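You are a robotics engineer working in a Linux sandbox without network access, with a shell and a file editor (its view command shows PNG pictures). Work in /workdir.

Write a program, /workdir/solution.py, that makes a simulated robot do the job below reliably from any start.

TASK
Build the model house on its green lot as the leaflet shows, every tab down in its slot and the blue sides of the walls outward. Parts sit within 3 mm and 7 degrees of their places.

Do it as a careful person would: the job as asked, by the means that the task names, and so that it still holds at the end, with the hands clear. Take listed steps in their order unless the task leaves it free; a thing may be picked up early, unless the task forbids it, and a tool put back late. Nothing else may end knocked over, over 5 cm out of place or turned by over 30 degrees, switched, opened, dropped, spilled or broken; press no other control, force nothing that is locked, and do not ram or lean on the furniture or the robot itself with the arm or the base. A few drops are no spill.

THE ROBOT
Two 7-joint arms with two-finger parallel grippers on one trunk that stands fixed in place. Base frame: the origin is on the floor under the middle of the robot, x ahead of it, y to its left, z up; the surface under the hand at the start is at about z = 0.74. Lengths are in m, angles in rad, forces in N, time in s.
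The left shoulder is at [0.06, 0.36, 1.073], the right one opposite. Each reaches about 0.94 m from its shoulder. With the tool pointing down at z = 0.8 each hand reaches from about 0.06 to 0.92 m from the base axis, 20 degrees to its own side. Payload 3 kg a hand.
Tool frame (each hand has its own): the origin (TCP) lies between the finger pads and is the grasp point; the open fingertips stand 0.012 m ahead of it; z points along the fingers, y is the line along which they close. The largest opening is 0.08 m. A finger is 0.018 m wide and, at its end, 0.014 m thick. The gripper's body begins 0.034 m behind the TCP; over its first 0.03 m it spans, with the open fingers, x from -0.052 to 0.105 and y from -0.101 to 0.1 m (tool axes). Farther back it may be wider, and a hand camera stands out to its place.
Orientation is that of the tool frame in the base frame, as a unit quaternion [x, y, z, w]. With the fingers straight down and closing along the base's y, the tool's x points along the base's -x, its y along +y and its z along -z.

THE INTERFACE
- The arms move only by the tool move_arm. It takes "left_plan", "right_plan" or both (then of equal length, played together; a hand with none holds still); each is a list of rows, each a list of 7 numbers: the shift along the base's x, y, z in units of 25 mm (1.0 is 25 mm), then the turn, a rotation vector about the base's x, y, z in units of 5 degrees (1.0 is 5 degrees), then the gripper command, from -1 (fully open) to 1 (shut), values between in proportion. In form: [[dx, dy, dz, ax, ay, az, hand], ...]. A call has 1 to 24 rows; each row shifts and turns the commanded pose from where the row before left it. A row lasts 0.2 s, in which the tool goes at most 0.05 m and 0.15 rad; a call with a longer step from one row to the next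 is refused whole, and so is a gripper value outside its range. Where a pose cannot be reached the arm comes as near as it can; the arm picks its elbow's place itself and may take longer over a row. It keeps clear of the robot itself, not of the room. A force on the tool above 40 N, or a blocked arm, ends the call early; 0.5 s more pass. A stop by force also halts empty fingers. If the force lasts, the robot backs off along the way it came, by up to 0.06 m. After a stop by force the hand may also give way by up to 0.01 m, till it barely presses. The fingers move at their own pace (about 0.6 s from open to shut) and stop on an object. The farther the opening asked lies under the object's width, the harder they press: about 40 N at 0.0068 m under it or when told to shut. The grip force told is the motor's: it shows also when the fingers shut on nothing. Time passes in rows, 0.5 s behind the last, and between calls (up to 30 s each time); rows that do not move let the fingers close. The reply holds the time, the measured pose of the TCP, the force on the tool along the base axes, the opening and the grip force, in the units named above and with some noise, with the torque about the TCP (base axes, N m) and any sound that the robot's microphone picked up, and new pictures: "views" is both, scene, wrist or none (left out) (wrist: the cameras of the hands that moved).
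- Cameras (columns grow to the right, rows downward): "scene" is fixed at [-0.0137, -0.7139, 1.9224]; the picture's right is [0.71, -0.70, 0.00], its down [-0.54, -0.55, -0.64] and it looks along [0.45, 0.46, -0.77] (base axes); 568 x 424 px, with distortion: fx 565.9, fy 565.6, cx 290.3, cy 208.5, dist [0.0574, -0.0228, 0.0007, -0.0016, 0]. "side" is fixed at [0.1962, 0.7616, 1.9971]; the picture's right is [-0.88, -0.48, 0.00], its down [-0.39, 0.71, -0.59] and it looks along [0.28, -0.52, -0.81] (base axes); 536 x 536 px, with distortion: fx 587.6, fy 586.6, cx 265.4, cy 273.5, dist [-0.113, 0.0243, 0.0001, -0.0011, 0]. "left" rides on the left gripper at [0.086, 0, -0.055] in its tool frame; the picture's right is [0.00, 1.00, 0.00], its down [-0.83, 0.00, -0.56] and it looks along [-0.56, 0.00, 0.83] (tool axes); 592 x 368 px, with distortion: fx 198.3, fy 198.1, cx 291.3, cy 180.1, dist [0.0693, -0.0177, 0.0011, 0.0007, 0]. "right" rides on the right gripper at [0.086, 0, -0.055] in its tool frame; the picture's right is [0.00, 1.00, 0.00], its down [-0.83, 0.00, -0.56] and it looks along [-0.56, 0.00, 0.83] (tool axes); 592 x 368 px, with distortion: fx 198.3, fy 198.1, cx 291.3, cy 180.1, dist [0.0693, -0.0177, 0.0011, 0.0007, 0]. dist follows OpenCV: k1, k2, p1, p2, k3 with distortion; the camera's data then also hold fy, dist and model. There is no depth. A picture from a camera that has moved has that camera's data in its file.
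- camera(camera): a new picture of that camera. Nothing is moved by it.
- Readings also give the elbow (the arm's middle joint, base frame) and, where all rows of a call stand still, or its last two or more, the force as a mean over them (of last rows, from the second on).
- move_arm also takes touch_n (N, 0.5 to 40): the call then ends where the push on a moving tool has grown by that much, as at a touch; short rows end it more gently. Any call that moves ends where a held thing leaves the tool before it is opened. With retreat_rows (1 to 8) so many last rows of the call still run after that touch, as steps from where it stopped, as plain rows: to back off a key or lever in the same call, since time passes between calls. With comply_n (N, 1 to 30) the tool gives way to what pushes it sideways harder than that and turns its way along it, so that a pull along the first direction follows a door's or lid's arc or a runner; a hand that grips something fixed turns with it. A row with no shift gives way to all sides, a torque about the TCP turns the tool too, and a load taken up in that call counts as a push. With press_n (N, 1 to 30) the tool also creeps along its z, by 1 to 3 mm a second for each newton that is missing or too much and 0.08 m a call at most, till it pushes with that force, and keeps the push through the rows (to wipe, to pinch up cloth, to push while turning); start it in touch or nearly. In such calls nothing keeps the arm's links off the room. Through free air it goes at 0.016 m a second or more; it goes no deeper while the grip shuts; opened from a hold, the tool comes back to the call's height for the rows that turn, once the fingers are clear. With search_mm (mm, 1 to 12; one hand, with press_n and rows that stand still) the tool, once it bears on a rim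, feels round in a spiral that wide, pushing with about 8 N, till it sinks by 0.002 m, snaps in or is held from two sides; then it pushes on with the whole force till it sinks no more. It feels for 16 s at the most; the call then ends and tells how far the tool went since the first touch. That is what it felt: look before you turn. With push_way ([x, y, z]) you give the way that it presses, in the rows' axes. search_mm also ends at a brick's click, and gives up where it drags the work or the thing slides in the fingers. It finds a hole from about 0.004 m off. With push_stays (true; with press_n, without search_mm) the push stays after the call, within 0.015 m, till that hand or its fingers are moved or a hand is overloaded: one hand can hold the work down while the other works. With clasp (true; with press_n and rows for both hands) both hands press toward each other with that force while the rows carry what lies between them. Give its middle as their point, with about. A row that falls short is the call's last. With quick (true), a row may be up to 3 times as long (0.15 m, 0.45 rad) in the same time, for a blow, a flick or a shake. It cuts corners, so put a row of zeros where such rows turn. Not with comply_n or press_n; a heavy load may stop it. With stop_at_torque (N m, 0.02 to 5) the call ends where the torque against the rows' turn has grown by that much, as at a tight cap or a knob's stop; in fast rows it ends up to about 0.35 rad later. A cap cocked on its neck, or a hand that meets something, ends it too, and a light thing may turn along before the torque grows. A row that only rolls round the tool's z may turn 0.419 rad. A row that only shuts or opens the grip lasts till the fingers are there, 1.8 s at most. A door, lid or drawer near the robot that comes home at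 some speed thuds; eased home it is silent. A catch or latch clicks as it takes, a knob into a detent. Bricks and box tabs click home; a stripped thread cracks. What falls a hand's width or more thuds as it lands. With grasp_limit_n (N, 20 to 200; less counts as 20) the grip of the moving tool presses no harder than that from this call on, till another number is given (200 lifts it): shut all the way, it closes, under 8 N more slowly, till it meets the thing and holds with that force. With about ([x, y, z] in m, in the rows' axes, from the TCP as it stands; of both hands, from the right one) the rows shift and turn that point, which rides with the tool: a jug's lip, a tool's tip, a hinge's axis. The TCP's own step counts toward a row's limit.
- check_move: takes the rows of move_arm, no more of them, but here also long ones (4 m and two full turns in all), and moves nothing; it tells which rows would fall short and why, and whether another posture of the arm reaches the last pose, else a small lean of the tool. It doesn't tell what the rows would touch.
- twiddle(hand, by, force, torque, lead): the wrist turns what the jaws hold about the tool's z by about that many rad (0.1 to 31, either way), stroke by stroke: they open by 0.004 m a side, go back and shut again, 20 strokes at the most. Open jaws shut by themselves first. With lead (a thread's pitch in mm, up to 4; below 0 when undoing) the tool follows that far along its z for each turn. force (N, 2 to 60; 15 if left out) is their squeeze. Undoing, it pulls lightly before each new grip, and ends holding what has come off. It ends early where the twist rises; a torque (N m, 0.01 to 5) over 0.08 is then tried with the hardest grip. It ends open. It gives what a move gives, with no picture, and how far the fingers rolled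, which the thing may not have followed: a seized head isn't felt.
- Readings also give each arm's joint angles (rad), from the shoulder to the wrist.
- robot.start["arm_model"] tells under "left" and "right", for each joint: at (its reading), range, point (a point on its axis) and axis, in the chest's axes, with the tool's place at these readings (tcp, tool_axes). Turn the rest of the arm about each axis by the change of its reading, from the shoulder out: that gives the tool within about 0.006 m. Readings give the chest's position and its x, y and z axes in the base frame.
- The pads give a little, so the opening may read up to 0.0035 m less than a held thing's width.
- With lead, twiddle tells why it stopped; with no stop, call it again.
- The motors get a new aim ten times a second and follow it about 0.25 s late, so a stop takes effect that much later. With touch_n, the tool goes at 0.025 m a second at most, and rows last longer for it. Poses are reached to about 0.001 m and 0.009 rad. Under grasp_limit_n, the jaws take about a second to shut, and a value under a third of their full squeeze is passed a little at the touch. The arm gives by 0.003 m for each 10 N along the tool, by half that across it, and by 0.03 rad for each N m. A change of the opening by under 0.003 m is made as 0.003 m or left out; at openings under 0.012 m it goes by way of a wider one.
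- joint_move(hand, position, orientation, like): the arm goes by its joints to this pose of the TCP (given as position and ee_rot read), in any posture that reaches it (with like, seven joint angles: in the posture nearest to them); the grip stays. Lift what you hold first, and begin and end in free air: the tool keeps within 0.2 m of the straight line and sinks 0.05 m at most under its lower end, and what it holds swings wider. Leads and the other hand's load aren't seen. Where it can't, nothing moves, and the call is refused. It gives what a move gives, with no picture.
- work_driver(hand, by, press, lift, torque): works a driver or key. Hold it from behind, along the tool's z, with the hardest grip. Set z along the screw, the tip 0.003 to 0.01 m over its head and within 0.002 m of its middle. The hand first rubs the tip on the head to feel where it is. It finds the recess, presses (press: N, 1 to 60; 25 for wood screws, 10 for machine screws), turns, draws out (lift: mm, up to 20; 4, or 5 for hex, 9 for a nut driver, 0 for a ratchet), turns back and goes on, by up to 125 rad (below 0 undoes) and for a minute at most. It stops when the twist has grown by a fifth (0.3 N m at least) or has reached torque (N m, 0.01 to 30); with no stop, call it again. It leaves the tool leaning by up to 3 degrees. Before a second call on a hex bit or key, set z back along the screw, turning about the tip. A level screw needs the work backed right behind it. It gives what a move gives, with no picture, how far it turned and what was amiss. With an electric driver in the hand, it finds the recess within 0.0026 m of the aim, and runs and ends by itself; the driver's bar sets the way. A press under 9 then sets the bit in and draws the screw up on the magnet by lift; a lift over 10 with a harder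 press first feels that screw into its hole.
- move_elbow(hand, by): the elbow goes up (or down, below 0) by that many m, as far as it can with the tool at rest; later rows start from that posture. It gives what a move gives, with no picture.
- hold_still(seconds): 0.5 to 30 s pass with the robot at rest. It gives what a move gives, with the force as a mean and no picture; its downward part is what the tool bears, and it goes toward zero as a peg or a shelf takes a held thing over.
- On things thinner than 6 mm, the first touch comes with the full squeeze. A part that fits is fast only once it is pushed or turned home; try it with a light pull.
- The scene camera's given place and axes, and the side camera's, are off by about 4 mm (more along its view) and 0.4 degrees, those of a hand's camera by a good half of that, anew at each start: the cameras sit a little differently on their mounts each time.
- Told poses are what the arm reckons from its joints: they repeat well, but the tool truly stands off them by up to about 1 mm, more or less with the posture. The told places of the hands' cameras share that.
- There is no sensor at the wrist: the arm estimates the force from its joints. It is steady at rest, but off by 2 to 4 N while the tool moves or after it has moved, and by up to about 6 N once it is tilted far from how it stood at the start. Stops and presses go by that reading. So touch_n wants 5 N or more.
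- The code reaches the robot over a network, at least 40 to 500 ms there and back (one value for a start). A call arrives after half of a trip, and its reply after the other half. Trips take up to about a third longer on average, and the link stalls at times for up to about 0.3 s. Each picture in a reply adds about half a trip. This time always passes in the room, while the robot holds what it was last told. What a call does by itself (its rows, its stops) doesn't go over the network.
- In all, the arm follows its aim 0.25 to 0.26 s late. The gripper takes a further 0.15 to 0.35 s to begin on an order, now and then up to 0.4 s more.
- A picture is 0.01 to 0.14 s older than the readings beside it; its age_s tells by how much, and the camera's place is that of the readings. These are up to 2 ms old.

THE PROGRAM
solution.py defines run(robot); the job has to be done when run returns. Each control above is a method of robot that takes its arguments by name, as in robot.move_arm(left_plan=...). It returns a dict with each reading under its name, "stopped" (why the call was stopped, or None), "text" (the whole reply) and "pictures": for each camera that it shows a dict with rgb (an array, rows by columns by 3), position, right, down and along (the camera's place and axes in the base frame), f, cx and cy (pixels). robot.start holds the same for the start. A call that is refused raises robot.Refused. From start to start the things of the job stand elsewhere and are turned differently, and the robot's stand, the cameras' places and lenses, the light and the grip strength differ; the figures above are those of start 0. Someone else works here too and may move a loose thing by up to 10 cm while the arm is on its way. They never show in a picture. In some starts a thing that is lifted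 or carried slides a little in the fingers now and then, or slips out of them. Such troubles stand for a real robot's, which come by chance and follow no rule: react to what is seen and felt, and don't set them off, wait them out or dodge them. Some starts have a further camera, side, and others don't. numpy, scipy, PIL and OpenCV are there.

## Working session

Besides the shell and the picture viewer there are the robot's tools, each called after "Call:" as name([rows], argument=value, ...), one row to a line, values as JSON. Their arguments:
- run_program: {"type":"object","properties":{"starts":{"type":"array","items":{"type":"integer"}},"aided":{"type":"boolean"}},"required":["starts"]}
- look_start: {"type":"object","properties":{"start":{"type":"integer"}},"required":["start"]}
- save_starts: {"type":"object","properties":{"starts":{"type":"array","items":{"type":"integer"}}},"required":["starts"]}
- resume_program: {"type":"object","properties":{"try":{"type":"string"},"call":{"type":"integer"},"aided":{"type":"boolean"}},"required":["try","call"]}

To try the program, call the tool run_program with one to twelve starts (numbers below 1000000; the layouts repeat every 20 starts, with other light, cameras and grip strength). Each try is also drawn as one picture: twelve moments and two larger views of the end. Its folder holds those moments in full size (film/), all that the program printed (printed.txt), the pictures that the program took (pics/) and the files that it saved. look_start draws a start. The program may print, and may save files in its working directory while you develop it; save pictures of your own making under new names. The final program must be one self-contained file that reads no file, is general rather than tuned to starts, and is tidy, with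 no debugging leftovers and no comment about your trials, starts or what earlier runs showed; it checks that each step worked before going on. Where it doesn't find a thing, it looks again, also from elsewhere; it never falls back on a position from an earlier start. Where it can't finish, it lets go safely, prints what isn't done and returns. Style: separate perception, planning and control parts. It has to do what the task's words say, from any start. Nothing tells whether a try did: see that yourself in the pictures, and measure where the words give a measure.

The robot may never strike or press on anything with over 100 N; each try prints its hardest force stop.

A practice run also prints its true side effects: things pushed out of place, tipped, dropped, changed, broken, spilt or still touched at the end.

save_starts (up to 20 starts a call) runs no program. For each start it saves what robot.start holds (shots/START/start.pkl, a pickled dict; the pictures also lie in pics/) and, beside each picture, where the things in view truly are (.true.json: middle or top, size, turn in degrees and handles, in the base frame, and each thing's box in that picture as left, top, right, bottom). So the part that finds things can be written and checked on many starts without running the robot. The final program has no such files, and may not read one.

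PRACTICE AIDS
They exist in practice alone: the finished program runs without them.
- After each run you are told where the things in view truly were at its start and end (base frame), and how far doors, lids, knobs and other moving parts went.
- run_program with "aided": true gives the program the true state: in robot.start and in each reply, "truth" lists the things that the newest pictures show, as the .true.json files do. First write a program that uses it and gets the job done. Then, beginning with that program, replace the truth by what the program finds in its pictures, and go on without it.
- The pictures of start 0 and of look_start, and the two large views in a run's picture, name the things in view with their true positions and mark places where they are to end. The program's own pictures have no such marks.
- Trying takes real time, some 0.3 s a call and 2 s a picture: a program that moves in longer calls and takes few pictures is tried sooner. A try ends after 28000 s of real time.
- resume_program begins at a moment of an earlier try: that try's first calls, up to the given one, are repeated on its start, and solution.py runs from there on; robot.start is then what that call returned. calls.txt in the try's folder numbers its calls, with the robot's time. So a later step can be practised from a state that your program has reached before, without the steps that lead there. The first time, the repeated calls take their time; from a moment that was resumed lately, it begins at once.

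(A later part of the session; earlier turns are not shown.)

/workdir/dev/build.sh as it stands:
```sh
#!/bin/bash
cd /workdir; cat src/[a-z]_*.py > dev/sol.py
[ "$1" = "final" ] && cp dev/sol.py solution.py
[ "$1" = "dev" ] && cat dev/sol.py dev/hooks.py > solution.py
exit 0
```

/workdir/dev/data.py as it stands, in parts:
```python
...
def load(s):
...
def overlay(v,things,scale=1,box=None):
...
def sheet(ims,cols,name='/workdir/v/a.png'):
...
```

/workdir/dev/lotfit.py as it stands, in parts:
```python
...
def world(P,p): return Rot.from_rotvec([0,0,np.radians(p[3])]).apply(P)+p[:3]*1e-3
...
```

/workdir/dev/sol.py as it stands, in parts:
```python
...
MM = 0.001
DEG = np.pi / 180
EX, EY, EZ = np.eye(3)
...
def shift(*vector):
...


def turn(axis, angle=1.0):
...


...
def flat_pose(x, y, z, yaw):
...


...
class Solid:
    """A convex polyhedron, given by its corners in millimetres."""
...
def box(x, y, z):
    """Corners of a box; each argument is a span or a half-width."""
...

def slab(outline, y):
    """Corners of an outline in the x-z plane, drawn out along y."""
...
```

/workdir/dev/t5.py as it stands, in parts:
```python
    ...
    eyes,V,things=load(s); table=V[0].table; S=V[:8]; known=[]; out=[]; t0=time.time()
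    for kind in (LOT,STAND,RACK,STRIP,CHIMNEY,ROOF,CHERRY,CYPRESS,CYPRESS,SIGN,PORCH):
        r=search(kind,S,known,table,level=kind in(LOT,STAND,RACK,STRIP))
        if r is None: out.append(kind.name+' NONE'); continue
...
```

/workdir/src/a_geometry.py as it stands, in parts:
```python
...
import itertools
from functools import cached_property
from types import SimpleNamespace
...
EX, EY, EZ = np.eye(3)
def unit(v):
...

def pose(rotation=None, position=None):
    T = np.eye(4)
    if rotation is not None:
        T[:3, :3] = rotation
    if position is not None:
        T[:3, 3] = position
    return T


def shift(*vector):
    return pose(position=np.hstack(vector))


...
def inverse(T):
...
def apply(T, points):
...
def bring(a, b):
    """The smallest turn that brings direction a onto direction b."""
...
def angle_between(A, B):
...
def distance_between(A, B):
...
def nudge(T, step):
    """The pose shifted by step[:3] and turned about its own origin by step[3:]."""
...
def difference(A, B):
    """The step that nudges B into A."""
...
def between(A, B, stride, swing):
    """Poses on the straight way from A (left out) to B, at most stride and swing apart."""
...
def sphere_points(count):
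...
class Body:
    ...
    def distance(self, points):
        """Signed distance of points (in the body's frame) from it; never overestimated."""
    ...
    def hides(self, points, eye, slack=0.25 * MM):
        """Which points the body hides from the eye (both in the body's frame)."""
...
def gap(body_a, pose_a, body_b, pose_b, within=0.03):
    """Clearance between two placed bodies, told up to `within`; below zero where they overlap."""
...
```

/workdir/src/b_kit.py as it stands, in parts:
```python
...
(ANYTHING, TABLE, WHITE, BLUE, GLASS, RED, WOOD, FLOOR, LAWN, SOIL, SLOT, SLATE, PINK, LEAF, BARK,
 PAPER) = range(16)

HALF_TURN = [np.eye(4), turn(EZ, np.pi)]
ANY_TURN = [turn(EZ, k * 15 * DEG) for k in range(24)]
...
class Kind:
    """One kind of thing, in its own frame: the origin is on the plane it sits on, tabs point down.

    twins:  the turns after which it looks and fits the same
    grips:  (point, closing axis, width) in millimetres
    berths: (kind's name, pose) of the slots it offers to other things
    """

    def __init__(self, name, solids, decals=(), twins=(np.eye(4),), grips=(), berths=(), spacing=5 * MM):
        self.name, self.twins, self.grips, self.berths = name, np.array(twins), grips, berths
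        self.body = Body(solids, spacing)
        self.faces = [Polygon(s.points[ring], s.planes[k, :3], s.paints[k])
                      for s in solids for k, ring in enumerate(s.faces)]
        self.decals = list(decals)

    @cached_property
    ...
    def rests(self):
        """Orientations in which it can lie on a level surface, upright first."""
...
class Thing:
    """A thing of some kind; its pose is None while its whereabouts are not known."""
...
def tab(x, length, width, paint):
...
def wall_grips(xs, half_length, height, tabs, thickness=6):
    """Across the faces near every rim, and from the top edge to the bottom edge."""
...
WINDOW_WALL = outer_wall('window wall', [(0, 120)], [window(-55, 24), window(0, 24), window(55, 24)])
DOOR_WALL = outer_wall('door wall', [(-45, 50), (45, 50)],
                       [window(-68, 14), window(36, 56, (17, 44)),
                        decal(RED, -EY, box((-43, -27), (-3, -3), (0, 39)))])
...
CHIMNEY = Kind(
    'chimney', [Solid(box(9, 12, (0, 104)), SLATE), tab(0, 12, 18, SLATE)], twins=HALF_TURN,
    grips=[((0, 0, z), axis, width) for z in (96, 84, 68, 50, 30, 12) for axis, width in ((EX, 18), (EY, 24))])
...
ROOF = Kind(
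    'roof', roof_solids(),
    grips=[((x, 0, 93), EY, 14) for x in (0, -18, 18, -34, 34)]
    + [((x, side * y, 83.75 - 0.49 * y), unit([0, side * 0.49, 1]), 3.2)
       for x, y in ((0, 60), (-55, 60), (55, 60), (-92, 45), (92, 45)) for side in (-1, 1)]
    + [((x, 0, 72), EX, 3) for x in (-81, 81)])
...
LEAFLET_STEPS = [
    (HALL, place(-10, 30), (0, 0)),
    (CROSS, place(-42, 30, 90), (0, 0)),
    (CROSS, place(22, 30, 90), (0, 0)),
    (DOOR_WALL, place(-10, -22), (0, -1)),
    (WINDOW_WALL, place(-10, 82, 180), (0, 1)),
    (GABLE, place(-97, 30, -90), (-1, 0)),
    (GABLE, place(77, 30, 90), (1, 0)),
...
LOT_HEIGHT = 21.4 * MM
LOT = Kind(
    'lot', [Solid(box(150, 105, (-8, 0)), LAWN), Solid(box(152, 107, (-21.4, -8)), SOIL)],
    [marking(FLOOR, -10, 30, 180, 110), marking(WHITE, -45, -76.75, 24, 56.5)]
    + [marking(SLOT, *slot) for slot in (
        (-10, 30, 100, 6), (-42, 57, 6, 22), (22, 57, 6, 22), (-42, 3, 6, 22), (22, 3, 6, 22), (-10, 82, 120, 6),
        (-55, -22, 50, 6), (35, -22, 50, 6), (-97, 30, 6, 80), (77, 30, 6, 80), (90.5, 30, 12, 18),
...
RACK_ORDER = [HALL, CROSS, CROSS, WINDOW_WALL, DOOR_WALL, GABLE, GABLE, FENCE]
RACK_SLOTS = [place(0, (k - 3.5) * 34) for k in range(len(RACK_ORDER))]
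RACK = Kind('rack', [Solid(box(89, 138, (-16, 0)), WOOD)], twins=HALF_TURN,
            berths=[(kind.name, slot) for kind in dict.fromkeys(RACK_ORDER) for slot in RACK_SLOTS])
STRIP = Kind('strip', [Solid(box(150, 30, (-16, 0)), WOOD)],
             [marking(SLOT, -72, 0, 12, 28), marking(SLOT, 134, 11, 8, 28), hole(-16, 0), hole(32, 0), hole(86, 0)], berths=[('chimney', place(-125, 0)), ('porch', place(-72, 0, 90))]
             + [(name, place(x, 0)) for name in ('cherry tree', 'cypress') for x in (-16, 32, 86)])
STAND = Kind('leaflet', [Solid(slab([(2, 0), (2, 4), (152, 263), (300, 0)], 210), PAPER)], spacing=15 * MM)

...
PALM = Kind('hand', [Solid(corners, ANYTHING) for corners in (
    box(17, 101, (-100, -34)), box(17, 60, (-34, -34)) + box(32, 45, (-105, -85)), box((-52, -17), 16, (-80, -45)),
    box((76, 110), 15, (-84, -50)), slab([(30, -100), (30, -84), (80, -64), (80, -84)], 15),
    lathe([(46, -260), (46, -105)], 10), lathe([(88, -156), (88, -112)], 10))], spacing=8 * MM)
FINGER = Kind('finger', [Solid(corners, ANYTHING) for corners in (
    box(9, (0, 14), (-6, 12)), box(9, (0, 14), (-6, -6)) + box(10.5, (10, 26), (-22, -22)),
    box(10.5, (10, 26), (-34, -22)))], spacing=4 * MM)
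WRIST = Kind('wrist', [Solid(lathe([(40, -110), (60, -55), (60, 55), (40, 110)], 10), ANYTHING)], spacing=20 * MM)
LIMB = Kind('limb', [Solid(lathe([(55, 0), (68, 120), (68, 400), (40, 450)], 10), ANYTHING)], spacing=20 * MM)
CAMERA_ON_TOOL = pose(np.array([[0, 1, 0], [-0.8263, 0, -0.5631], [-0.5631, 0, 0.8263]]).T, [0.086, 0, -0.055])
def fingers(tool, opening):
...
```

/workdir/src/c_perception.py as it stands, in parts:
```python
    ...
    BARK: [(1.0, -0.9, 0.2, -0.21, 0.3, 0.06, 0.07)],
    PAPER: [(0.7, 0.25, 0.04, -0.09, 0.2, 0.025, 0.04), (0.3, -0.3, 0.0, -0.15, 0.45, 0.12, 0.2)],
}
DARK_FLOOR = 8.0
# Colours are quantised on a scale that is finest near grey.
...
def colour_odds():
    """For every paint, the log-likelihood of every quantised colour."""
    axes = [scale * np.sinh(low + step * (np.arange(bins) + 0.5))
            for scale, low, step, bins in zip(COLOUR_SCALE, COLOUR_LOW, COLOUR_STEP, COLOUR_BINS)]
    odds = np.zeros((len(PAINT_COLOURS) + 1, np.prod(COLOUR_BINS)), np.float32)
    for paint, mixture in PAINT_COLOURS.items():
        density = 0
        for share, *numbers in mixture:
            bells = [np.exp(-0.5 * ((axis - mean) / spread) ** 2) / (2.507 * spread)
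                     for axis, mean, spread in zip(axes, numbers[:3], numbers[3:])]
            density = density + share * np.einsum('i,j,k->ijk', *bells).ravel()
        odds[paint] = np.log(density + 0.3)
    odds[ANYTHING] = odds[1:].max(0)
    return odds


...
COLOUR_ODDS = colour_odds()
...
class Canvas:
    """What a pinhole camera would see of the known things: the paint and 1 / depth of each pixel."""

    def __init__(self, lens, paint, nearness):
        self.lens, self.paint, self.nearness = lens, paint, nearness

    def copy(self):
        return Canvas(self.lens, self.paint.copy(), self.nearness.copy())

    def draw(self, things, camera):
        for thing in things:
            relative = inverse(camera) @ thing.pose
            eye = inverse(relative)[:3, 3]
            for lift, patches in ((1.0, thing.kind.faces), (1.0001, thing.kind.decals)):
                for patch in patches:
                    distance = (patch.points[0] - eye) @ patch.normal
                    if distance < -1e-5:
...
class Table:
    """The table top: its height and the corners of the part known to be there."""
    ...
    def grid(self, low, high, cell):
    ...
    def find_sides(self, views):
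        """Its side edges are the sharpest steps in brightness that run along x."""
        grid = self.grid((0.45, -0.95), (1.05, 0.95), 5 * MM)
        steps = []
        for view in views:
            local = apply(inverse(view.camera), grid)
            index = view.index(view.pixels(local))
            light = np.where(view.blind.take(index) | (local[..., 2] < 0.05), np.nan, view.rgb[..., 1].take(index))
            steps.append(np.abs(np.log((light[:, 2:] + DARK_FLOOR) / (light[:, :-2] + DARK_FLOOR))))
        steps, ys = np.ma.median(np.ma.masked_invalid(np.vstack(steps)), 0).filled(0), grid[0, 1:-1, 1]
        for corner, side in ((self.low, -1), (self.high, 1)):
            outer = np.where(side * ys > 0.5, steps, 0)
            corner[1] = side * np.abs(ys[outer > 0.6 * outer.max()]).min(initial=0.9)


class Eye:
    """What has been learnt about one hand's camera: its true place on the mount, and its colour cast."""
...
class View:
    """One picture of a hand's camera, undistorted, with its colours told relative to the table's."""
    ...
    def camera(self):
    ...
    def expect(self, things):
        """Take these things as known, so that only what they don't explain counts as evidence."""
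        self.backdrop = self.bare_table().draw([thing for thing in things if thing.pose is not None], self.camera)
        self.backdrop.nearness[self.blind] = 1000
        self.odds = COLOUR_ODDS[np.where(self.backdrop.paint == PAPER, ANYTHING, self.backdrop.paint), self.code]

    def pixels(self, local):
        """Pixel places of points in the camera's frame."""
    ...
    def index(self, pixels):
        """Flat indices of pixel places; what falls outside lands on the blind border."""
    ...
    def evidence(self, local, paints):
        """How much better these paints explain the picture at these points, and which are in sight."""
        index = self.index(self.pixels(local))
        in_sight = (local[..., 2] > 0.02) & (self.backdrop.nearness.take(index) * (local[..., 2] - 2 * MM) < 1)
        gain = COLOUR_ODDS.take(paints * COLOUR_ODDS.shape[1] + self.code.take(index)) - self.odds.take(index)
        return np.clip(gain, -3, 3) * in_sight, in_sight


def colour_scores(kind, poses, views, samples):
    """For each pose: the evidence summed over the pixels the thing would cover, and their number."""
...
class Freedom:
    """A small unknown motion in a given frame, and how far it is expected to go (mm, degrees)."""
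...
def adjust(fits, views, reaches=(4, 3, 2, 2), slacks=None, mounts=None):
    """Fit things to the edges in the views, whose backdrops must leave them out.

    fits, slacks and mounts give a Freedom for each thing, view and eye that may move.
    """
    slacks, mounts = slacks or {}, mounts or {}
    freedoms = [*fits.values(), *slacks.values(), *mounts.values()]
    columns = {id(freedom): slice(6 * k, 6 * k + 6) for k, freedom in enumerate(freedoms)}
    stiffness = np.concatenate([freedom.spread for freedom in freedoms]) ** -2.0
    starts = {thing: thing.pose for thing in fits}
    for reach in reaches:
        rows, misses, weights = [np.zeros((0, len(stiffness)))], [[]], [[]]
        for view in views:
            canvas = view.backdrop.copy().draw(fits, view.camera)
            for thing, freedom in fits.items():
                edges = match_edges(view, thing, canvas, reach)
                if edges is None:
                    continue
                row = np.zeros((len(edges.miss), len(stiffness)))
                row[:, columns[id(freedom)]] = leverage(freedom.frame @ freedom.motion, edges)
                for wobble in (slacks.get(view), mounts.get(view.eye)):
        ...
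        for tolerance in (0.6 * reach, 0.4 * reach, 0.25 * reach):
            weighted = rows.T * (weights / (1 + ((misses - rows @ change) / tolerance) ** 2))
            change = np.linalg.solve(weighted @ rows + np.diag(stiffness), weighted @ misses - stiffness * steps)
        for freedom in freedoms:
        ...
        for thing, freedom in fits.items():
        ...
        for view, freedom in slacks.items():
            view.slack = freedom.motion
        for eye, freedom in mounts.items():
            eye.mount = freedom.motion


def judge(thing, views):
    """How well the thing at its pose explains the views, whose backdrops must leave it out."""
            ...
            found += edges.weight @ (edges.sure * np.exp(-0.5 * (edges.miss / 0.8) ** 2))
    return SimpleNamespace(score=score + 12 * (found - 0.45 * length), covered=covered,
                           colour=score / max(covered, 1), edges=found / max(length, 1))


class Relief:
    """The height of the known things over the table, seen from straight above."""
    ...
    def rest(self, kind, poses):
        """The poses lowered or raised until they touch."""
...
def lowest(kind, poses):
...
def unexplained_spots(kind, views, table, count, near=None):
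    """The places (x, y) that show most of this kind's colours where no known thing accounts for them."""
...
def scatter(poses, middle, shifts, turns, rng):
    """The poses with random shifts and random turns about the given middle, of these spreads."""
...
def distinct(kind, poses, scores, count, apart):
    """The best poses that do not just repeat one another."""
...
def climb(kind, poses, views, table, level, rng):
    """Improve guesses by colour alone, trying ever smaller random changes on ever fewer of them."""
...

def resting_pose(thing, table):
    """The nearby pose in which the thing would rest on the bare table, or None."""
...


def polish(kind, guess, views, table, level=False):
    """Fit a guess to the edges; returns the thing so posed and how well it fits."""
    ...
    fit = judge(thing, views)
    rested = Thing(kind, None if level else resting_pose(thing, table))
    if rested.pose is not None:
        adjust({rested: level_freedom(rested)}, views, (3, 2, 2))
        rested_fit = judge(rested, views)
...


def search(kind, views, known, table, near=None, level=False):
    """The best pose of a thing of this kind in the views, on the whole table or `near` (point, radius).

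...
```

```bash
cd /workdir && python - <<'E'
s=open('/workdir/src/c_perception.py').read()
s=s.replace('''            outer = np.where(side * ys > 0.5, steps, 0)
            corner[1] = side * np.abs(ys[outer > 0.6 * outer.max()]).min(initial=0.9)''','''            corner[1] = side * np.abs(ys[(side * ys > 0.45) & (steps > 0.08)]).min(initial=0.75)''')
s=s.replace("Its side edges are the sharpest steps in brightness that run along x.","Its side edges are the innermost steps in brightness that run all along x.")
open('/workdir/src/c_perception.py','w').write(s)
s=open('/workdir/src/b_kit.py').read()
s=s.replace("STAND = Kind('leaflet', [Solid(slab([(2, 0), (2, 4), (152, 263), (300, 0)], 210), PAPER)], spacing=15 * MM)","STAND = Kind('leaflet', [Solid(slab([(-150, 0), (-150, 4), (0, 263), (150, 4), (150, 0)], 210), PAPER)],\n             twins=HALF_TURN, spacing=15 * MM)")
open('/workdir/src/b_kit.py','w').write(s)
E
dev/build.sh; cd dev; export OMP_NUM_THREADS=1 OPENBLAS_NUM_THREADS=1; (python t5.py 0 1 4 5 6 > /tmp/a.txt & python t5.py 7 8 9 10 11 > /tmp/b.txt; wait); cat /tmp/a.txt /tmp/b.txt
```

```text
0 -0.6 0.69 lot 1/-0/0 (2.6 0.82) leaf 102/-177/0 (0.8 0.70) rack 1/0/0 (1.1 0.75) stri 1/0/0 (2.7 0.86) chim 141/19/101 (2.8 0.34) roof 1/0/0 (2.1 0.75) cher 1/0/0 (2.7 0.69) cypr 2/0/0 (2.5 0.81) cypr 1/0/0 (2.5 0.84) sign 1/-1/0 (2.0 0.74) porc 1/-0/0 (2.0 0.66) 14
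1 -0.64 0.64 lot 1/0/0 (2.6 0.64) leaf 105/-179/0 (0.5 0.80) rack 1/0/0 (0.8 0.70) stri 0/0/0 (2.7 0.88) chim 0/1/0 (1.1 0.86) roof 1/0/1 (2.7 0.75) cher 1/0/0 (2.7 0.76) cypr 2/0/0 (2.4 0.74) cypr 1/0/-0 (2.5 0.87) sign 796/-128/121 (1.3 0.22) porc 2/-1/0 (1.9 0.70) 12
4 -0.6 0.69 lot 0/-0/0 (2.5 0.73) leaf 101/-171/0 (0.7 0.54) rack 1/0/0 (0.9 0.67) stri 0/0/0 (2.7 0.87) chim 252/74/92 (3.0 0.43) roof 2/0/0 (2.3 0.76) cher 1/0/0 (2.8 0.68) cypr 1/0/0 (2.4 0.84) cypr 1/0/-0 (2.4 0.86) sign 443/-75/64 (-0.5 0.28) porc 1/-1/0 (1.6 0.65) 12
5 -0.6 0.7 lot 1/-0/0 (2.6 0.71) leaf 119/82/0 (-0.0 0.65) rack 1/-0/0 (1.2 0.76) stri 1/0/0 (2.6 0.86) chim 1/-1/0 (1.3 0.86) roof 1/180/0 (2.8 0.72) cher 1/0/0 (2.6 0.83) cypr 1/0/0 (2.5 0.70) cypr 1/0/-0 (2.5 0.85) sign 559/4/146 (1.1 0.34) porc 495/19/21 (2.7 0.27) 12
6 -0.75 0.55 lot 1/-0/0 (2.5 0.73) leaf 114/-98/0 (0.2 0.62) rack 1/-0/0 (0.7 0.74) stri 0/0/0 (2.7 0.90) chim 0/0/0 (1.3 0.87) roof 1/0/0 (2.7 0.75) cher 2/0/0 (2.8 0.70) cypr 2/0/0 (2.6 0.78) cypr 1/0/-0 (2.3 0.77) sign 576/-164/64 (0.9 0.46) porc 653/12/100 (2.1 0.39) 13
7 -0.55 0.75 lot 1/-0/0 (2.6 0.75) leaf 107/77/0 (0.7 0.58) rack 1/0/0 (0.9 0.73) stri 0/0/0 (2.6 0.82) chim 0/1/0 (1.3 0.81) roof 1/0/0 (2.5 0.72) cher 1/0/0 (2.2 0.76) cypr 1/0/-0 (2.4 0.83) cypr 1/0/0 (2.4 0.85) sign 718/-161/90 (1.0 0.44) porc 513/-66/164 (1.9 0.34) 14
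8 -0.69 0.59 lot 1/0/0 (2.5 0.64) leaf 158/177/0 (0.0 0.00) rack 0/0/0 (0.7 0.73) stri 1/0/0 (2.7 0.91) chim 123/43/75 (2.9 0.19) roof 2/-0/0 (2.4 0.67) cher 1/0/0 (2.7 0.75) cypr 0/0/0 (2.4 0.80) cypr 1/0/1 (2.2 0.76) sign 528/-83/85 (0.8 0.46) porc 439/41/75 (2.8 0.36) 13
9 -0.69 0.6 lot 1/0/0 (2.6 0.77) leaf 115/-94/0 (0.1 0.38) rack 1/-0/0 (0.9 0.73) stri 1/0/0 (2.7 0.89) chim 194/63/116 (2.8 0.28) roof 2/-0/0 (2.4 0.77) cher 0/0/0 (2.7 0.74) cypr 1/0/0 (2.5 0.83) cypr 1/0/0 (2.6 0.82) sign 581/171/144 (0.9 0.34) porc 209/20/164 (2.5 0.32) 13
10 -0.64 0.64 lot 1/0/0 (2.6 0.69) leaf 101/-167/0 (0.7 0.48) rack 1/-0/0 (0.6 0.72) stri 1/0/0 (2.7 0.87) chim 311/67/91 (2.9 0.37) roof 2/0/0 (2.7 0.75) cher 1/0/0 (2.7 0.83) cypr 1/0/-0 (2.7 0.79) cypr 1/0/-1 (2.2 0.82) sign 66/79/62 (0.3 0.22) porc 25/1/175 (1.0 0.36) 12
11 -0.6 0.69 lot 1/-0/0 (2.6 0.76) leaf 105/-179/0 (0.5 0.81) rack 1/-0/0 (1.0 0.75) stri 0/0/0 (2.4 0.83) chim 0/0/0 (1.6 0.85) roof 1/0/0 (2.9 0.72) cher 1/0/0 (2.6 0.78) cypr 1/0/0 (2.3 0.89) cypr 1/0/-0 (2.5 0.88) sign 1/-1/0 (1.9 0.72) porc 1/-0/0 (1.8 0.69) 13
```

```bash
cd /workdir && python - <<'E'
s=open('/workdir/src/b_kit.py').read()
s=s.replace(" PAPER) = range(16)"," PAPER, BRICK) = range(17)")
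s=s.replace("[Solid(box(9, 12, (0, 104)), SLATE), tab(0, 12, 18, SLATE)]","[Solid(box(9, 12, (0, 104)), BRICK), tab(0, 12, 18, BRICK)]")
open('/workdir/src/b_kit.py','w').write(s)
s=open('/workdir/src/c_perception.py').read()
s=s.replace("0.45, 0.12, 0.2)],\n","0.45, 0.12, 0.2)],\n    BRICK: [(1.0, -1.1, 0.03, -0.05, 0.28, 0.045, 0.08)],\n")
s=s.replace("    odds[ANYTHING] = odds[1:].max(0)\n","    odds[ANYTHING] = 1.0\n")
s=s.replace("""        self.odds = COLOUR_ODDS[np.where(self.backdrop.paint == PAPER, ANYTHING, self.backdrop.paint), self.code]""","""        self.backdrop.paint[self.backdrop.paint == PAPER] = ANYTHING
        self.odds = COLOUR_ODDS[self.backdrop.paint, self.code]""")
s=s.replace("return np.clip(gain, -3, 3) * in_sight, in_sight","return np.clip(gain, -3, np.float32(3) * (self.backdrop.paint.take(index) != ANYTHING)) * in_sight, in_sight")
s=s.replace("""    return SimpleNamespace(score=score + 12 * (found - 0.45 * length), covered=covered,
                           colour=score / max(covered, 1), edges=found / max(length, 1))""","""    colour, edges = score / max(covered, 1), found / max(length, 1)
    return SimpleNamespace(score=max(score + 0.5 * covered, 0) * edges ** 2, covered=covered, colour=colour,
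                           edges=edges, good=edges > 0.55 and colour > 0.5 and covered > 100)""")
i=s.index("def search(")
s=s[:i]+'''def best_of(candidates):
    return max(candidates, key=lambda pair: pair[1].score)


def turn_over(thing, fit, views, table, level=False):
    """Of a fitted thing and the same turned end for end, the one that fits best."""
    candidates, middle = [(thing, fit)], thing.kind.body.middle
    for axis in np.eye(3)[2 if level else 0:]:
        if len(thing.kind.twins) == 1 or axis is not None and axis[0]:
            flipped = thing.pose @ shift(middle) @ turn(axis, np.pi) @ shift(-middle)
            candidates.append(polish(thing.kind, flipped, views, table, level))
    return best_of(candidates)


def search(kind, views, known, table, near=None, level=False):
    """The best pose of a thing of this kind in the views, on the whole table or `near` (point, radius).

    Returns the thing and its fit, or None. A `level` thing stands upright on the table.
    """
    rng, found = np.random.default_rng(len(views)), []
    for view in views:
        view.expect(known)
    berths = np.array([host.pose @ at @ flip for host in known for name, at in host.kind.berths
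                       if name == kind.name for flip in HALF_TURN])
    if len(berths):
        for guess in distinct(kind, berths, colour_scores(kind, berths, views, None)[0], 2, 5 * MM):
            found.append(polish(kind, guess, views, table, True))
            found[-1][1].score *= 1.08
    radius, middle, relief = kind.body.radius, kind.body.middle, Relief([] if level else known, table)
    turns = np.array([spin @ rest for rest in kind.rests[:1 if level else None] for spin in ANY_TURN])
    for spot in unexplained_spots(kind, views, table, 4, near):
        if found and best_of(found)[1].good and best_of(found)[1].edges > 0.65:
            break
        poses = np.repeat(turns, 900 // len(turns), 0)
        if not level:
            poses = np.vstack([poses, scatter(poses[::2], middle, 0, 0.6, rng)])
        poses[:, :3, 3] = np.r_[spot, 0] - poses[:, :3, :3] @ middle
        poses = relief.rest(kind, scatter(poses, middle, 0.2 * radius * (1 - EZ), 0.1 * EZ, rng))
        best = best_of(polish(kind, guess, views, table, level) for guess in climb(kind, poses, views, table, level, rng))
        found.append(turn_over(*best, views, table, level))
    return best_of(found) if found else None


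def find_stand(views, table):
    """The leaflet's stand: it faces the robot from the far side of the table."""
    for view in views:
        view.expect([])
    poses = np.array([flat_pose(x, y, table.height, yaw * DEG) for x in np.arange(0.9, 1.25, 0.025)
                      for y in np.arange(-0.4, 0.41, 0.05) for yaw in range(-30, 31, 10)])
    guesses = climb(STAND, poses, views, table, True, np.random.default_rng(0))
    return Thing(STAND, guesses[0])
'''
s=s.replace("if len(thing.kind.twins) == 1 or axis is not None and axis[0]:","if len(thing.kind.twins) == 1 or axis[0]:")
open('/workdir/src/c_perception.py','w').write(s)
s=open('/workdir/dev/t5.py').read()
s=s.replace("r=search(kind,S,known,table,level=kind in(LOT,STAND,RACK,STRIP))","r=search(kind,S,known,table,level=kind in(LOT,RACK,STRIP)) if kind is not STAND else (lambda t:(t,judge(t,S)))(find_stand(S,table))").replace("(LOT,STAND,RACK,STRIP,CHIMNEY,ROOF,","(STAND,LOT,RACK,STRIP,ROOF,CHIMNEY,")
open('/workdir/dev/t5.py','w').write(s)
E
dev/build.sh; cd dev; cat > par.sh <<'E'
#!/bin/bash
# par.sh script args... : splits args over 2 procs
export OMP_NUM_THREADS=1 OPENBLAS_NUM_THREADS=1
s=$1; shift; a=("$@"); n=$(( (${#a[@]}+1)/2 ))
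python $s ${a[@]:0:$n} > /tmp/a.txt 2>&1 & python $s ${a[@]:$n} > /tmp/b.txt 2>&1; wait; cat /tmp/a.txt /tmp/b.txt
E
chmod +x par.sh; ./par.sh t5.py 0 1 4 5 6 7 8 9 10 2
```

```text
0 -0.6 0.69 leaf 100/-9/0 (0.8 0.21) lot 1/-0/0 (2.6 0.82) rack 1/0/0 (1.1 0.75) stri 1/0/0 (2.7 0.86) roof 1/0/0 (2.5 0.74) chim 1/-0/0 (1.2 0.82) cher 1/0/0 (2.7 0.70) cypr 1/0/0 (2.5 0.83) cypr 1/0/0 (2.5 0.82) sign 2/-0/2 (2.0 0.77) porc 1/-0/0 (2.0 0.66) 15
1 -0.64 0.64 leaf 106/1/0 (1.0 0.31) lot 1/0/0 (2.6 0.64) rack 1/0/0 (0.8 0.70) stri 0/0/0 (2.7 0.88) roof 1/0/1 (2.7 0.75) chim 0/1/0 (1.2 0.87) cher 1/0/0 (2.7 0.78) cypr 2/0/0 (2.4 0.77) cypr 1/0/-0 (2.5 0.87) sign 757/17/72 (0.7 0.44) porc 2/-1/3 (1.9 0.72) 19
4 -0.6 0.69 leaf 104/23/0 (1.0 0.24) lot 0/-0/0 (2.6 0.73) rack 1/0/0 (1.0 0.67) stri 0/0/0 (2.7 0.87) roof 2/0/0 (2.6 0.76) chim 1/-0/0 (1.0 0.80) cher 1/0/0 (2.7 0.69) cypr 1/0/0 (2.4 0.84) cypr 1/0/-0 (2.4 0.87) sign 760/-13/48 (1.1 0.37) porc 396/41/159 (2.0 0.31) 18
5 -0.6 0.7 leaf 121/91/0 (0.6 0.34) lot 1/-0/0 (2.6 0.71) rack 1/-0/0 (1.1 0.75) stri 1/0/0 (2.6 0.86) roof 0/-0/0 (2.8 0.74) chim 1/-1/0 (1.7 0.86) cher 2/0/2 (2.6 0.85) cypr 1/0/0 (2.5 0.70) cypr 1/0/-0 (2.4 0.86) sign 558/18/141 (1.1 0.31) porc 492/7/152 (2.7 0.33) 18
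6 -0.75 0.55 leaf 108/-8/0 (0.5 0.48) lot 1/-0/0 (2.5 0.73) rack 1/-0/0 (0.6 0.73) stri 0/0/0 (2.7 0.90) roof 1/0/0 (2.7 0.75) chim 0/0/0 (1.4 0.87) cher 3/0/3 (2.8 0.77) cypr 2/0/0 (2.6 0.77) cypr 1/0/-0 (2.3 0.77) sign 584/-164/75 (0.7 0.48) porc 742/38/24 (2.1 0.35) 18
7 -0.55 0.75 leaf 102/-21/0 (0.9 0.23) lot 1/-0/0 (2.6 0.74) rack 1/0/0 (0.9 0.73) stri 0/0/0 (2.6 0.82) roof 1/0/0 (2.5 0.72) chim 0/1/0 (1.2 0.81) cher 1/0/0 (2.1 0.78) cypr 1/0/-0 (2.4 0.82) cypr 1/0/0 (2.4 0.83) sign 1/1/0 (2.0 0.63) porc 1/0/0 (2.5 0.68) 16
8 -0.69 0.59 leaf 113/0/0 (0.4 0.40) lot 1/0/0 (2.6 0.65) rack 0/0/0 (0.7 0.72) stri 1/0/0 (2.7 0.91) roof 2/-0/0 (2.8 0.68) chim 1/-0/0 (0.5 0.84) cher 1/0/0 (2.7 0.73) cypr 1/0/1 (2.2 0.75) cypr 0/0/0 (2.4 0.80) sign 474/-6/137 (0.3 0.40) porc 1/0/0 (2.5 0.63) 21
9 -0.69 0.6 leaf 112/8/0 (0.7 0.32) lot 1/0/0 (2.6 0.77) rack 1/-0/0 (0.9 0.73) stri 1/0/0 (2.7 0.89) roof 1/-0/0 (2.7 0.77) chim 1/-0/0 (1.1 0.86) cher 1/0/0 (2.7 0.76) cypr 1/0/0 (2.6 0.82) cypr 1/0/0 (2.5 0.84) sign 588/64/115 (0.8 0.40) porc 270/-69/52 (1.5 0.53) 18
10 -0.64 0.64 leaf 100/6/0 (0.9 0.26) lot 1/0/0 (2.6 0.69) rack 1/-0/0 (0.7 0.72) stri 1/0/0 (2.7 0.87) roof 1/0/0 (2.8 0.76) chim 1/0/0 (1.0 0.89) cher 1/0/0 (2.7 0.81) cypr 1/0/0 (2.6 0.78) cypr 2/0/1 (2.2 0.84) sign 593/-171/150 (0.3 0.52) porc 0/1/0 (2.1 0.74) 17
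2 -0.55 0.75 leaf 105/-14/0 (0.8 0.20) lot 1/0/0 (2.6 0.72) rack 1/-0/0 (0.8 0.74) stri 0/0/0 (2.7 0.87) roof 1/-0/0 (2.5 0.70) chim 1/-0/0 (1.3 0.87) cher 1/0/0 (2.7 0.77) cypr 1/0/1 (2.5 0.71) cypr 0/0/1 (2.4 0.80) sign 380/-2/115 (0.5 0.36) porc 1/0/0 (2.2 0.76) 19
```

```bash
cd /workdir/dev; cat > t2.py <<'E'
from data import *
ims=[]
for s in (5,4):
    eyes,V,things=load(s); th=find_stand(V[:8],V[0].table)
    for i in (1,2):
        v=V[i]; g=np.clip(COLOUR_ODDS[PAPER][v.code]-v.odds,-3,3*(v.backdrop.paint!=ANYTHING)); G=((g+3)*42).astype(np.uint8)[::-1,::-1]
        ims+=[cv2.resize(x,None,fx=.5,fy=.5) for x in (overlay(v,[th]),cv2.cvtColor(G,cv2.COLOR_GRAY2BGR))]
sheet(ims,4)
E
python t2.py
```

```text
(no output)
```

View /workdir/v/a.png

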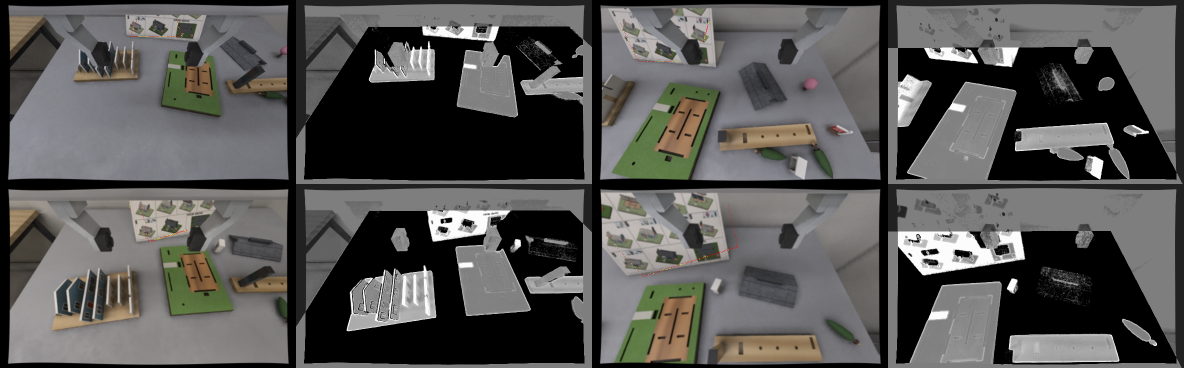

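```bash
cd /workdir && python - <<'E'
s=open('/workdir/src/b_kit.py').read()
s=s.replace("             twins=HALF_TURN, spacing=15 * MM)\n","             twins=HALF_TURN, spacing=15 * MM)\nSHEET_FOOT = Kind('foot of the leaflet', [Solid(slab([(-150, 4), (-149, 4), (-105, 82), (-104, 82)], 210), PAPER)])\n")
open('/workdir/src/b_kit.py','w').write(s)
s=open('/workdir/src/c_perception.py').read()
s=s.replace("""    guesses = climb(STAND, poses, views, table, True, np.random.default_rng(0))
    return Thing(STAND, guesses[0])""","""    guesses = climb(SHEET_FOOT, poses, views, table, True, np.random.default_rng(0))
    return best_of(polish(STAND, guess, views, table, True) for guess in guesses)[0]""")
open('/workdir/src/c_perception.py','w').write(s)
E
dev/build.sh; cd dev; ./par.sh t5.py 0 1 4 5 6 7 8 9 10 2 | sed 's/lot.*roof/ roof/'
```

```text
0 -0.6 0.69 leaf 102/2/0 (1.1 0.79)  roof 1/0/0 (2.6 0.74) chim 1/-0/0 (1.2 0.82) cher 1/0/0 (2.7 0.70) cypr 1/0/0 (2.5 0.83) cypr 1/0/0 (2.5 0.82) sign 1/-1/0 (1.9 0.74) porc 1/-0/0 (2.0 0.66) 16
1 -0.64 0.64 leaf 105/2/0 (1.1 0.63)  roof 2/0/0 (2.7 0.74) chim 1/1/0 (1.2 0.86) cher 2/0/0 (2.7 0.76) cypr 3/0/0 (2.4 0.75) cypr 1/0/-0 (2.5 0.87) sign 800/-113/113 (1.9 0.44) porc 3/-0/0 (1.9 0.70) 17
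4 -0.6 0.69 leaf 101/12/0 (1.1 0.57)  roof 2/0/0 (2.6 0.76) chim 1/-0/0 (1.0 0.80) cher 1/0/0 (2.7 0.69) cypr 1/0/0 (2.4 0.84) cypr 1/0/-0 (2.4 0.87) sign 777/-23/24 (0.5 0.33) porc 1/-1/0 (1.9 0.64) 18
5 -0.6 0.7 leaf 113/-8/0 (0.6 0.63)  roof 0/-0/0 (2.8 0.74) chim 1/-1/0 (1.7 0.86) cher 2/0/2 (2.6 0.85) cypr 1/0/0 (2.5 0.70) cypr 1/0/-0 (2.4 0.86) sign 1/1/0 (2.1 0.76) porc 0/0/0 (2.6 0.72) 14
6 -0.75 0.55 leaf 109/-8/0 (0.8 0.77)  roof 1/0/0 (2.7 0.75) chim 0/0/0 (1.4 0.87) cher 3/0/3 (2.8 0.77) cypr 2/0/0 (2.6 0.77) cypr 1/0/-0 (2.3 0.77) sign 1/0/0 (2.2 0.76) porc 1/-0/0 (2.1 0.77) 12
7 -0.55 0.75 leaf 103/-11/0 (1.0 0.49)  roof 1/0/0 (2.5 0.72) chim 1/1/0 (1.2 0.81) cher 1/0/0 (2.1 0.77) cypr 1/0/-0 (2.4 0.82) cypr 1/0/0 (2.4 0.85) sign 1/1/0 (2.0 0.63) porc 1/0/0 (2.5 0.68) 16
8 -0.69 0.59 leaf 113/-1/0 (0.6 0.61)  roof 2/-0/0 (2.8 0.68) chim 1/-0/0 (0.5 0.84) cher 1/0/0 (2.7 0.73) cypr 1/0/1 (2.2 0.75) cypr 0/0/0 (2.4 0.80) sign 0/0/0 (1.9 0.82) porc 1/0/0 (2.5 0.63) 20
9 -0.69 0.6 leaf 109/-1/0 (0.8 0.77)  roof 1/-0/0 (2.7 0.77) chim 1/-0/0 (1.1 0.86) cher 1/0/0 (2.7 0.76) cypr 1/0/0 (2.6 0.82) cypr 1/0/0 (2.5 0.84) sign 1/0/0 (1.8 0.84) porc 1/0/0 (2.0 0.71) 15
10 -0.64 0.64 leaf 100/11/0 (1.1 0.73)  roof 1/0/0 (2.8 0.76) chim 1/0/0 (1.0 0.89) cher 1/0/0 (2.7 0.81) cypr 1/0/0 (2.6 0.78) cypr 2/0/1 (2.2 0.84) sign 2/-0/2 (1.5 0.80) porc 0/1/0 (2.2 0.74) 13
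2 -0.55 0.75 leaf 105/-5/0 (1.0 0.72)  roof 2/-0/0 (2.5 0.70) chim 1/-1/0 (1.3 0.86) cher 1/0/0 (2.7 0.78) cypr 2/0/1 (2.5 0.70) cypr 1/0/1 (2.4 0.80) sign 1/0/0 (2.1 0.78) porc 1/0/0 (2.2 0.75) 14
```

```bash
cd /workdir
python - <<'E'
import pickle
d=pickle.load(open('/workdir/shots/3/start.pkl','rb')); print([k for k in d]); print(d['chest position'],d['chest axes'],d['left_position'],d['right_position']); print(d['arm_model']['right']['range'],d['arm_model']['right']['point'][0])
import numpy as np
for s in range(20):
    d=pickle.load(open(f'/workdir/shots/{s}/start.pkl','rb')); print(s,np.round(d['chest position'],3),np.round(d['chest axes'][0],3),np.round(d['left_position'],2),np.round(d['right_position'],2)) if s%4==0 else 0
E
ls runs/008_start4 runs/008_start4/pics; head -5 runs/008_start4/calls.txt | cut -c1-200; df -h /workdir | tail -1
```

```text
['stopped', 'text', 't', 'left_position', 'left_ee_rot', 'left_force', 'left_wrist_torque', 'left_gripper_width', 'left_finger_force', 'left_joint angles', 'left_elbow', 'right_position', 'right_ee_rot', 'right_force', 'right_wrist_torque', 'right_gripper_width', 'right_finger_force', 'right_joint angles', 'right_elbow', 'chest position', 'chest axes', 'pictures', 'arm_model']
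[-0.0, 0.0001, 1.0729] [[1.0, -0.0004, 0.0], [0.0004, 1.0, 0.0], [0.0, 0.0, 1.0]] [0.5121, 0.2079, 0.9853] [0.5755, -0.2758, 0.9911]
[[-2.86234, 2.86234], [-1.72788, 1.72788], [-2.86234, 2.86234], [0.10472, 3.03687], [-2.86234, 2.86234], [-0.57596, 3.12414], [-3.64774, 2.07694]] [0.06, -0.36, 0.0]
0 [-0.    -0.     1.073] [ 1. -0.  0.] [0.61 0.31 1.  ] [ 0.51 -0.25  1.06]
4 [ 0.    -0.     1.073] [1. 0. 0.] [0.62 0.31 1.01] [ 0.5  -0.19  1.03]
8 [-0.    -0.     1.073] [1. 0. 0.] [0.66 0.18 1.03] [ 0.52 -0.29  1.09]
12 [0.    0.    1.073] [ 1. -0.  0.] [0.61 0.2  1.08] [ 0.58 -0.27  1.08]
16 [-0.     0.     1.073] [1. 0. 0.] [0.55 0.22 1.06] [ 0.54 -0.22  1.05]
runs/008_start4:
calls.txt
film
film.png
pics
printed.txt
solution.py

runs/008_start4/pics:
000_left.json
000_left.png
000_right.json
000_right.png
000_scene.json
000_scene.png
000_side.json
000_side.png
060_left.json
060_left.png
1 1.6 s move_arm
2 2.3 s move_arm
3 3.5 s move_arm
4 4.7 s move_arm
5 6.0 s move_arm
/dev/vda        252G  2.1G   80G   3% /
```

```bash
cd /workdir && python - <<'E'
s=open('/workdir/src/a_geometry.py').read()
s=s.replace("from functools import cached_property","from functools import cached_property, lru_cache")
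s=s.replace("def pose(rotation","""def dot(a, b):
    return (a * b).sum(-1)


def pose(rotation""")
s=s.replace("def shift(*vector):","""def frames(across, along, positions):
    \"\"\"Many poses at once, from their y axes, z axes and origins.\"\"\"
    across, along, positions = np.broadcast_arrays(across, along, positions)
    T = np.zeros(along.shape[:-1] + (4, 4))
    T[..., :3, :], T[..., 3, 3] = np.stack([np.cross(across, along), across, along, positions], -1), 1
    return T


def shift(*vector):""")
open('/workdir/src/a_geometry.py','w').write(s)

s=open('/workdir/src/b_kit.py').read()
s=s.replace("    berths: (kind's name, pose) of the slots it offers to other things\n","    berths: (kind's name, pose) of the slots it offers to other things\n    leans:  poses short of its seat in which it may be let go, where the hand has no room otherwise\n")
s=s.replace("berths=(), spacing=5 * MM):","berths=(), leans=(), spacing=5 * MM):")
s=s.replace("self.name, self.twins, self.grips, self.berths = name, np.array(twins), grips, berths","self.name, self.twins, self.grips, self.berths, self.leans = name, np.array(twins), grips, berths, leans")
s=s.replace("""    twins=HALF_TURN,
    grips=wall_grips((0, -14, 14, -28, 28, -41, 41), 50, 24, [(0, 80)], 5))""","""    twins=HALF_TURN, grips=wall_grips((0, -14, 14, -28, 28, -41, 41), 50, 24, [(0, 80)], 5),
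    leans=[turn(EX, lean * DEG) @ shift(0, 0, 3.5 * MM) for lean in (7, 10)])""")
s=s.replace("""    (DOOR_WALL, place(-10, -22), (0, -1)),
    (WINDOW_WALL, place(-10, 82, 180), (0, 1)),""","""    (WINDOW_WALL, place(-10, 82, 180), (0, 1)),
    (DOOR_WALL, place(-10, -22), (0, -1)),""")
open('/workdir/src/b_kit.py','w').write(s)

s=open('/workdir/src/c_perception.py').read()
i=s.index("def resting_pose("); j=s.index("def polish(")
s=s[:i]+'''def rested_pose(thing, table):
    """The nearest pose in which the thing could rest on the bare table."""
    downs = np.vstack([thing.kind.twins[:, :3, :3] @ -rest[2, :3] for rest in thing.kind.rests])
    down = downs[(downs @ -thing.pose[2, :3]).argmax()]
    rested = shift(thing.middle) @ bring(thing.pose[:3, :3] @ down, -EZ) @ shift(-thing.middle) @ thing.pose
    rested[2, 3] += table.height - lowest(thing.kind, rested)
    return rested


'''+s[j:]
s=s.replace("""    rested = Thing(kind, None if level else resting_pose(thing, table))
    if rested.pose is not None:
""","""    rested = Thing(kind, rested_pose(thing, table))
    if not level and angle_between(rested.pose, thing.pose) < 14 * DEG and abs(rested.middle - thing.middle)[2] < 6 * MM:
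""")
s=s.replace("def search(kind, views, known, table, near=None, level=False):","def search(kind, views, known, table, near=None, level=False, hint=None):")
s=s.replace('''    Returns the thing and its fit, or None. A `level` thing stands upright on the table.
    """
    rng, found = np.random.default_rng(len(views)), []
    for view in views:
        view.expect(known)
''','''    Returns the thing and its fit, or None. A `level` thing stands upright on the table; a `hint`
    is the pose in which it was last seen.
    """
    rng, found = np.random.default_rng(len(views)), []
    for view in views:
        view.expect(known)
    if hint is not None:
        found.append(turn_over(*polish(kind, hint, views, table, level), views, table, level))
''')
s=s.replace('''    """What a pinhole camera would see of the known things: the paint and 1 / depth of each pixel."""

    def __init__(self, lens, paint, nearness):
        self.lens, self.paint, self.nearness = lens, paint, nearness

    def copy(self):
        return Canvas(self.lens, self.paint.copy(), self.nearness.copy())
''','''    """What a pinhole camera would see of the known things: the paint and 1 / depth of each pixel."""

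    def __init__(self, lens, paint, nearness):
        self.lens, self.paint, self.nearness = lens, paint, nearness

    def copy(self):
        return Canvas(self.lens, self.paint.copy(), self.nearness.copy())
''')
s+='''

class World:
    """What is believed to stand where."""

    def __init__(self):
        self.table = Table()
        self.stand, self.lot, self.rack, self.strip = [Thing(kind) for kind in (STAND, LOT, RACK, STRIP)]
        self.parts = [Thing(kind) for kind, _, _ in LEAFLET_STEPS]

    @property
    def bases(self):
        return [self.lot, self.rack, self.strip]

    def known(self, *left_out):
        return [thing for thing in [self.stand, *self.bases, *self.parts]
                if thing.pose is not None and thing not in left_out]

    def riders(self, base):
        """The parts that stand in the slots of a base."""
        if base.pose is None:
            return []
        return [part for part in self.parts if part.pose is not None and any(
            name == part.kind.name and distance_between(base.pose @ at, part.pose) < 4 * MM
            for name, at in base.kind.berths)]

    def move(self, thing, to):
        for rider in self.riders(thing):
            rider.pose = to @ inverse(thing.pose) @ rider.pose
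        thing.pose = to

    def find(self, thing, views, near=None):
        """Search the views for the thing and take over its pose if it fits well. Returns the best find."""
        level = thing in self.bases
        found = search(thing.kind, views, self.known(thing, *self.riders(thing)), self.table, near, level, thing.pose)
        if found and found[1].good:
            if thing.kind is RACK:
                found[0].pose = self.rack_facing(found[0].pose, views)
            self.move(thing, found[0].pose)
        return found

    def rack_facing(self, at, views):
        """The rack looks alike from both ends; the walls in it tell which end is which."""
        if self.rack.pose is not None:
            return min((at @ twin for twin in RACK.twins), key=lambda T: angle_between(T, self.rack.pose))
        return max((at @ twin for twin in RACK.twins), key=lambda T: sum(
            colour_scores(kind, (T @ slot)[None], views, None)[0][0] for kind, slot in zip(RACK_ORDER, RACK_SLOTS)))

    def fill_rack(self):
        """Until each is looked at, the walls are taken to stand in the rack as the kit is packed."""
        for kind, slot in zip(RACK_ORDER, RACK_SLOTS):
            part = next(part for part in self.parts if part.kind is kind and part.pose is None)
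            part.pose = self.rack.pose @ slot

    def absent(self, views, *left_out):
        """The known things whose colours are missing where the views should show them."""
        things = [thing for thing in self.known(self.stand, *left_out)]
        for view in views:
            view.expect(self.known())
        absent = []
        for thing in things:
            skin, expected, met = thing.kind.skin, 0, 0
            for view in views:
                relative = inverse(view.camera) @ thing.pose
                local = apply(relative, skin.point)
                index = view.index(view.pixels(local))
                area = np.maximum(-dot(local, skin.normal @ relative[:3, :3].T), 0) / np.maximum(local[:, 2], 0.02) ** 3
                area *= np.abs(view.backdrop.nearness.take(index) * local[:, 2] - 1) < 0.015
                area *= view.focal ** 2 * skin.area / len(local)
                expected += area.sum()
                met += area @ (COLOUR_ODDS[skin.paint, view.code.take(index)] > 0)
            if expected > 150 and met < 0.6 * expected:
                absent.append(thing)
        return absent

    def review(self, views, *left_out):
        """Find again whatever is no longer where it was."""
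        for thing in self.absent(views, *left_out):
            if thing in self.bases or thing in self.absent(views, *left_out):
                self.find(thing, views, (thing.middle, 0.15))

    def calibrate(self, views):
        """Fit the lot and the cameras' true places on their mounts together."""
        for view in views:
            view.expect(self.known(self.lot))
        adjust({self.lot: Freedom(self.lot.pose, (5, 5, 2), (0.1, 0.1, 3))}, views, (5, 4, 3, 2, 2),
               {view: Freedom(view.slack, 0.3, 0.08) for view in views},
               {view.eye: Freedom(np.eye(4), (2, 2, 4), 0.35) for view in views})
        self.table.height = self.lot.pose[2, 3] - LOT_HEIGHT

    def fit_with_lot(self, part, freedom, own, others):
        """Fit a part and the lot together. The `own` view sets the frame; the others may be a little off it."""
        views, lot = [own, *others], Thing(LOT, self.lot.pose)
        for view in views:
            view.expect(self.known(self.lot, part))
            view.slack = np.eye(4)
        adjust({part: freedom, lot: Freedom(lot.pose, (2, 2, 0.8), (0.15, 0.15, 1))}, views, (5, 4, 3, 2, 2),
               {view: Freedom(np.eye(4), 0.7, 0.15) for view in others})
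        for view in views:
            view.expect(self.known(self.lot))
        lot_fit = judge(lot, views)
        if lot_fit.good:
            riders = [rider for rider in self.riders(self.lot) if rider is not part]
            for thing in [*riders, self.lot]:
                thing.pose = lot.pose @ inverse(self.lot.pose) @ thing.pose
        for view in views:
            view.expect(self.known(part))
        return judge(part, views), lot_fit
'''
s=s.replace("{view: Freedom(view.slack, 0.3, 0.08) for view in views}","{view: Freedom(np.eye(4), 0.3, 0.08) for view in views}")
s=s.replace('''    starts = {thing: thing.pose for thing in fits}
''','''    starts = {thing: thing.pose for thing in fits}
    starts.update({view: view.slack for view in slacks})
    starts.update({eye: eye.mount for eye in mounts})
''').replace("view.slack = freedom.motion","view.slack = starts[view] @ freedom.motion").replace("eye.mount = freedom.motion","eye.mount = starts[eye] @ freedom.motion")
open('/workdir/src/c_perception.py','w').write(s)
E
cat > src/d_planning.py <<'E'


# =============================================================================================
# Planning
# =============================================================================================

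MARGINS = {FINGER: 0.8 * MM, PALM: 2.5 * MM, WRIST: 10 * MM, LIMB: 10 * MM}
WIDEST = 79 * MM
BACK_OFF = 45 * MM


class Setback(Exception):
    """Something did not go as planned; the step is taken up again from what is then seen."""


class Arm:
    """Reach and shape of one arm, taken to work with its elbow up."""

    def __init__(self, name, start):
        model = start['arm_model'][name]
        points, axes = np.array(model['point']), np.array(model['axis'])
        hand = np.array(model['tcp']) - points[4]
        self.name = name
        self.shoulder = np.array(start['chest position']) + points[0] @ np.array(start['chest axes'])
        self.upper, self.fore = np.linalg.norm([points[3] - points[0], points[4] - points[3]], axis=1)
        self.kink = np.arccos(abs(unit(points[4] - points[3]) @ axes[4]))
        self.hand_length, self.wrist_offset = abs(hand @ axes[6]), np.linalg.norm(np.cross(hand, axes[6]))
        self.roll_middle, self.roll_limit = np.mean(model['range'][6]), np.ptp(model['range'][6]) / 2

    def links(self, positions, along):
        """Wrist, elbow and wrist angles with the tool at these positions, pointing along these directions."""
        heel = positions - self.hand_length * along
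        forearm = unit(unit(heel - self.shoulder) - 0.6 * EZ)
        for _ in range(4):
            outward = unit(forearm - dot(forearm, along)[..., None] * along)
            wrist = heel - self.wrist_offset * outward
            stretch = np.linalg.norm(wrist - self.shoulder, axis=-1, keepdims=True)
            line = (wrist - self.shoulder) / stretch
            up = unit(EZ - line * line[..., 2:])
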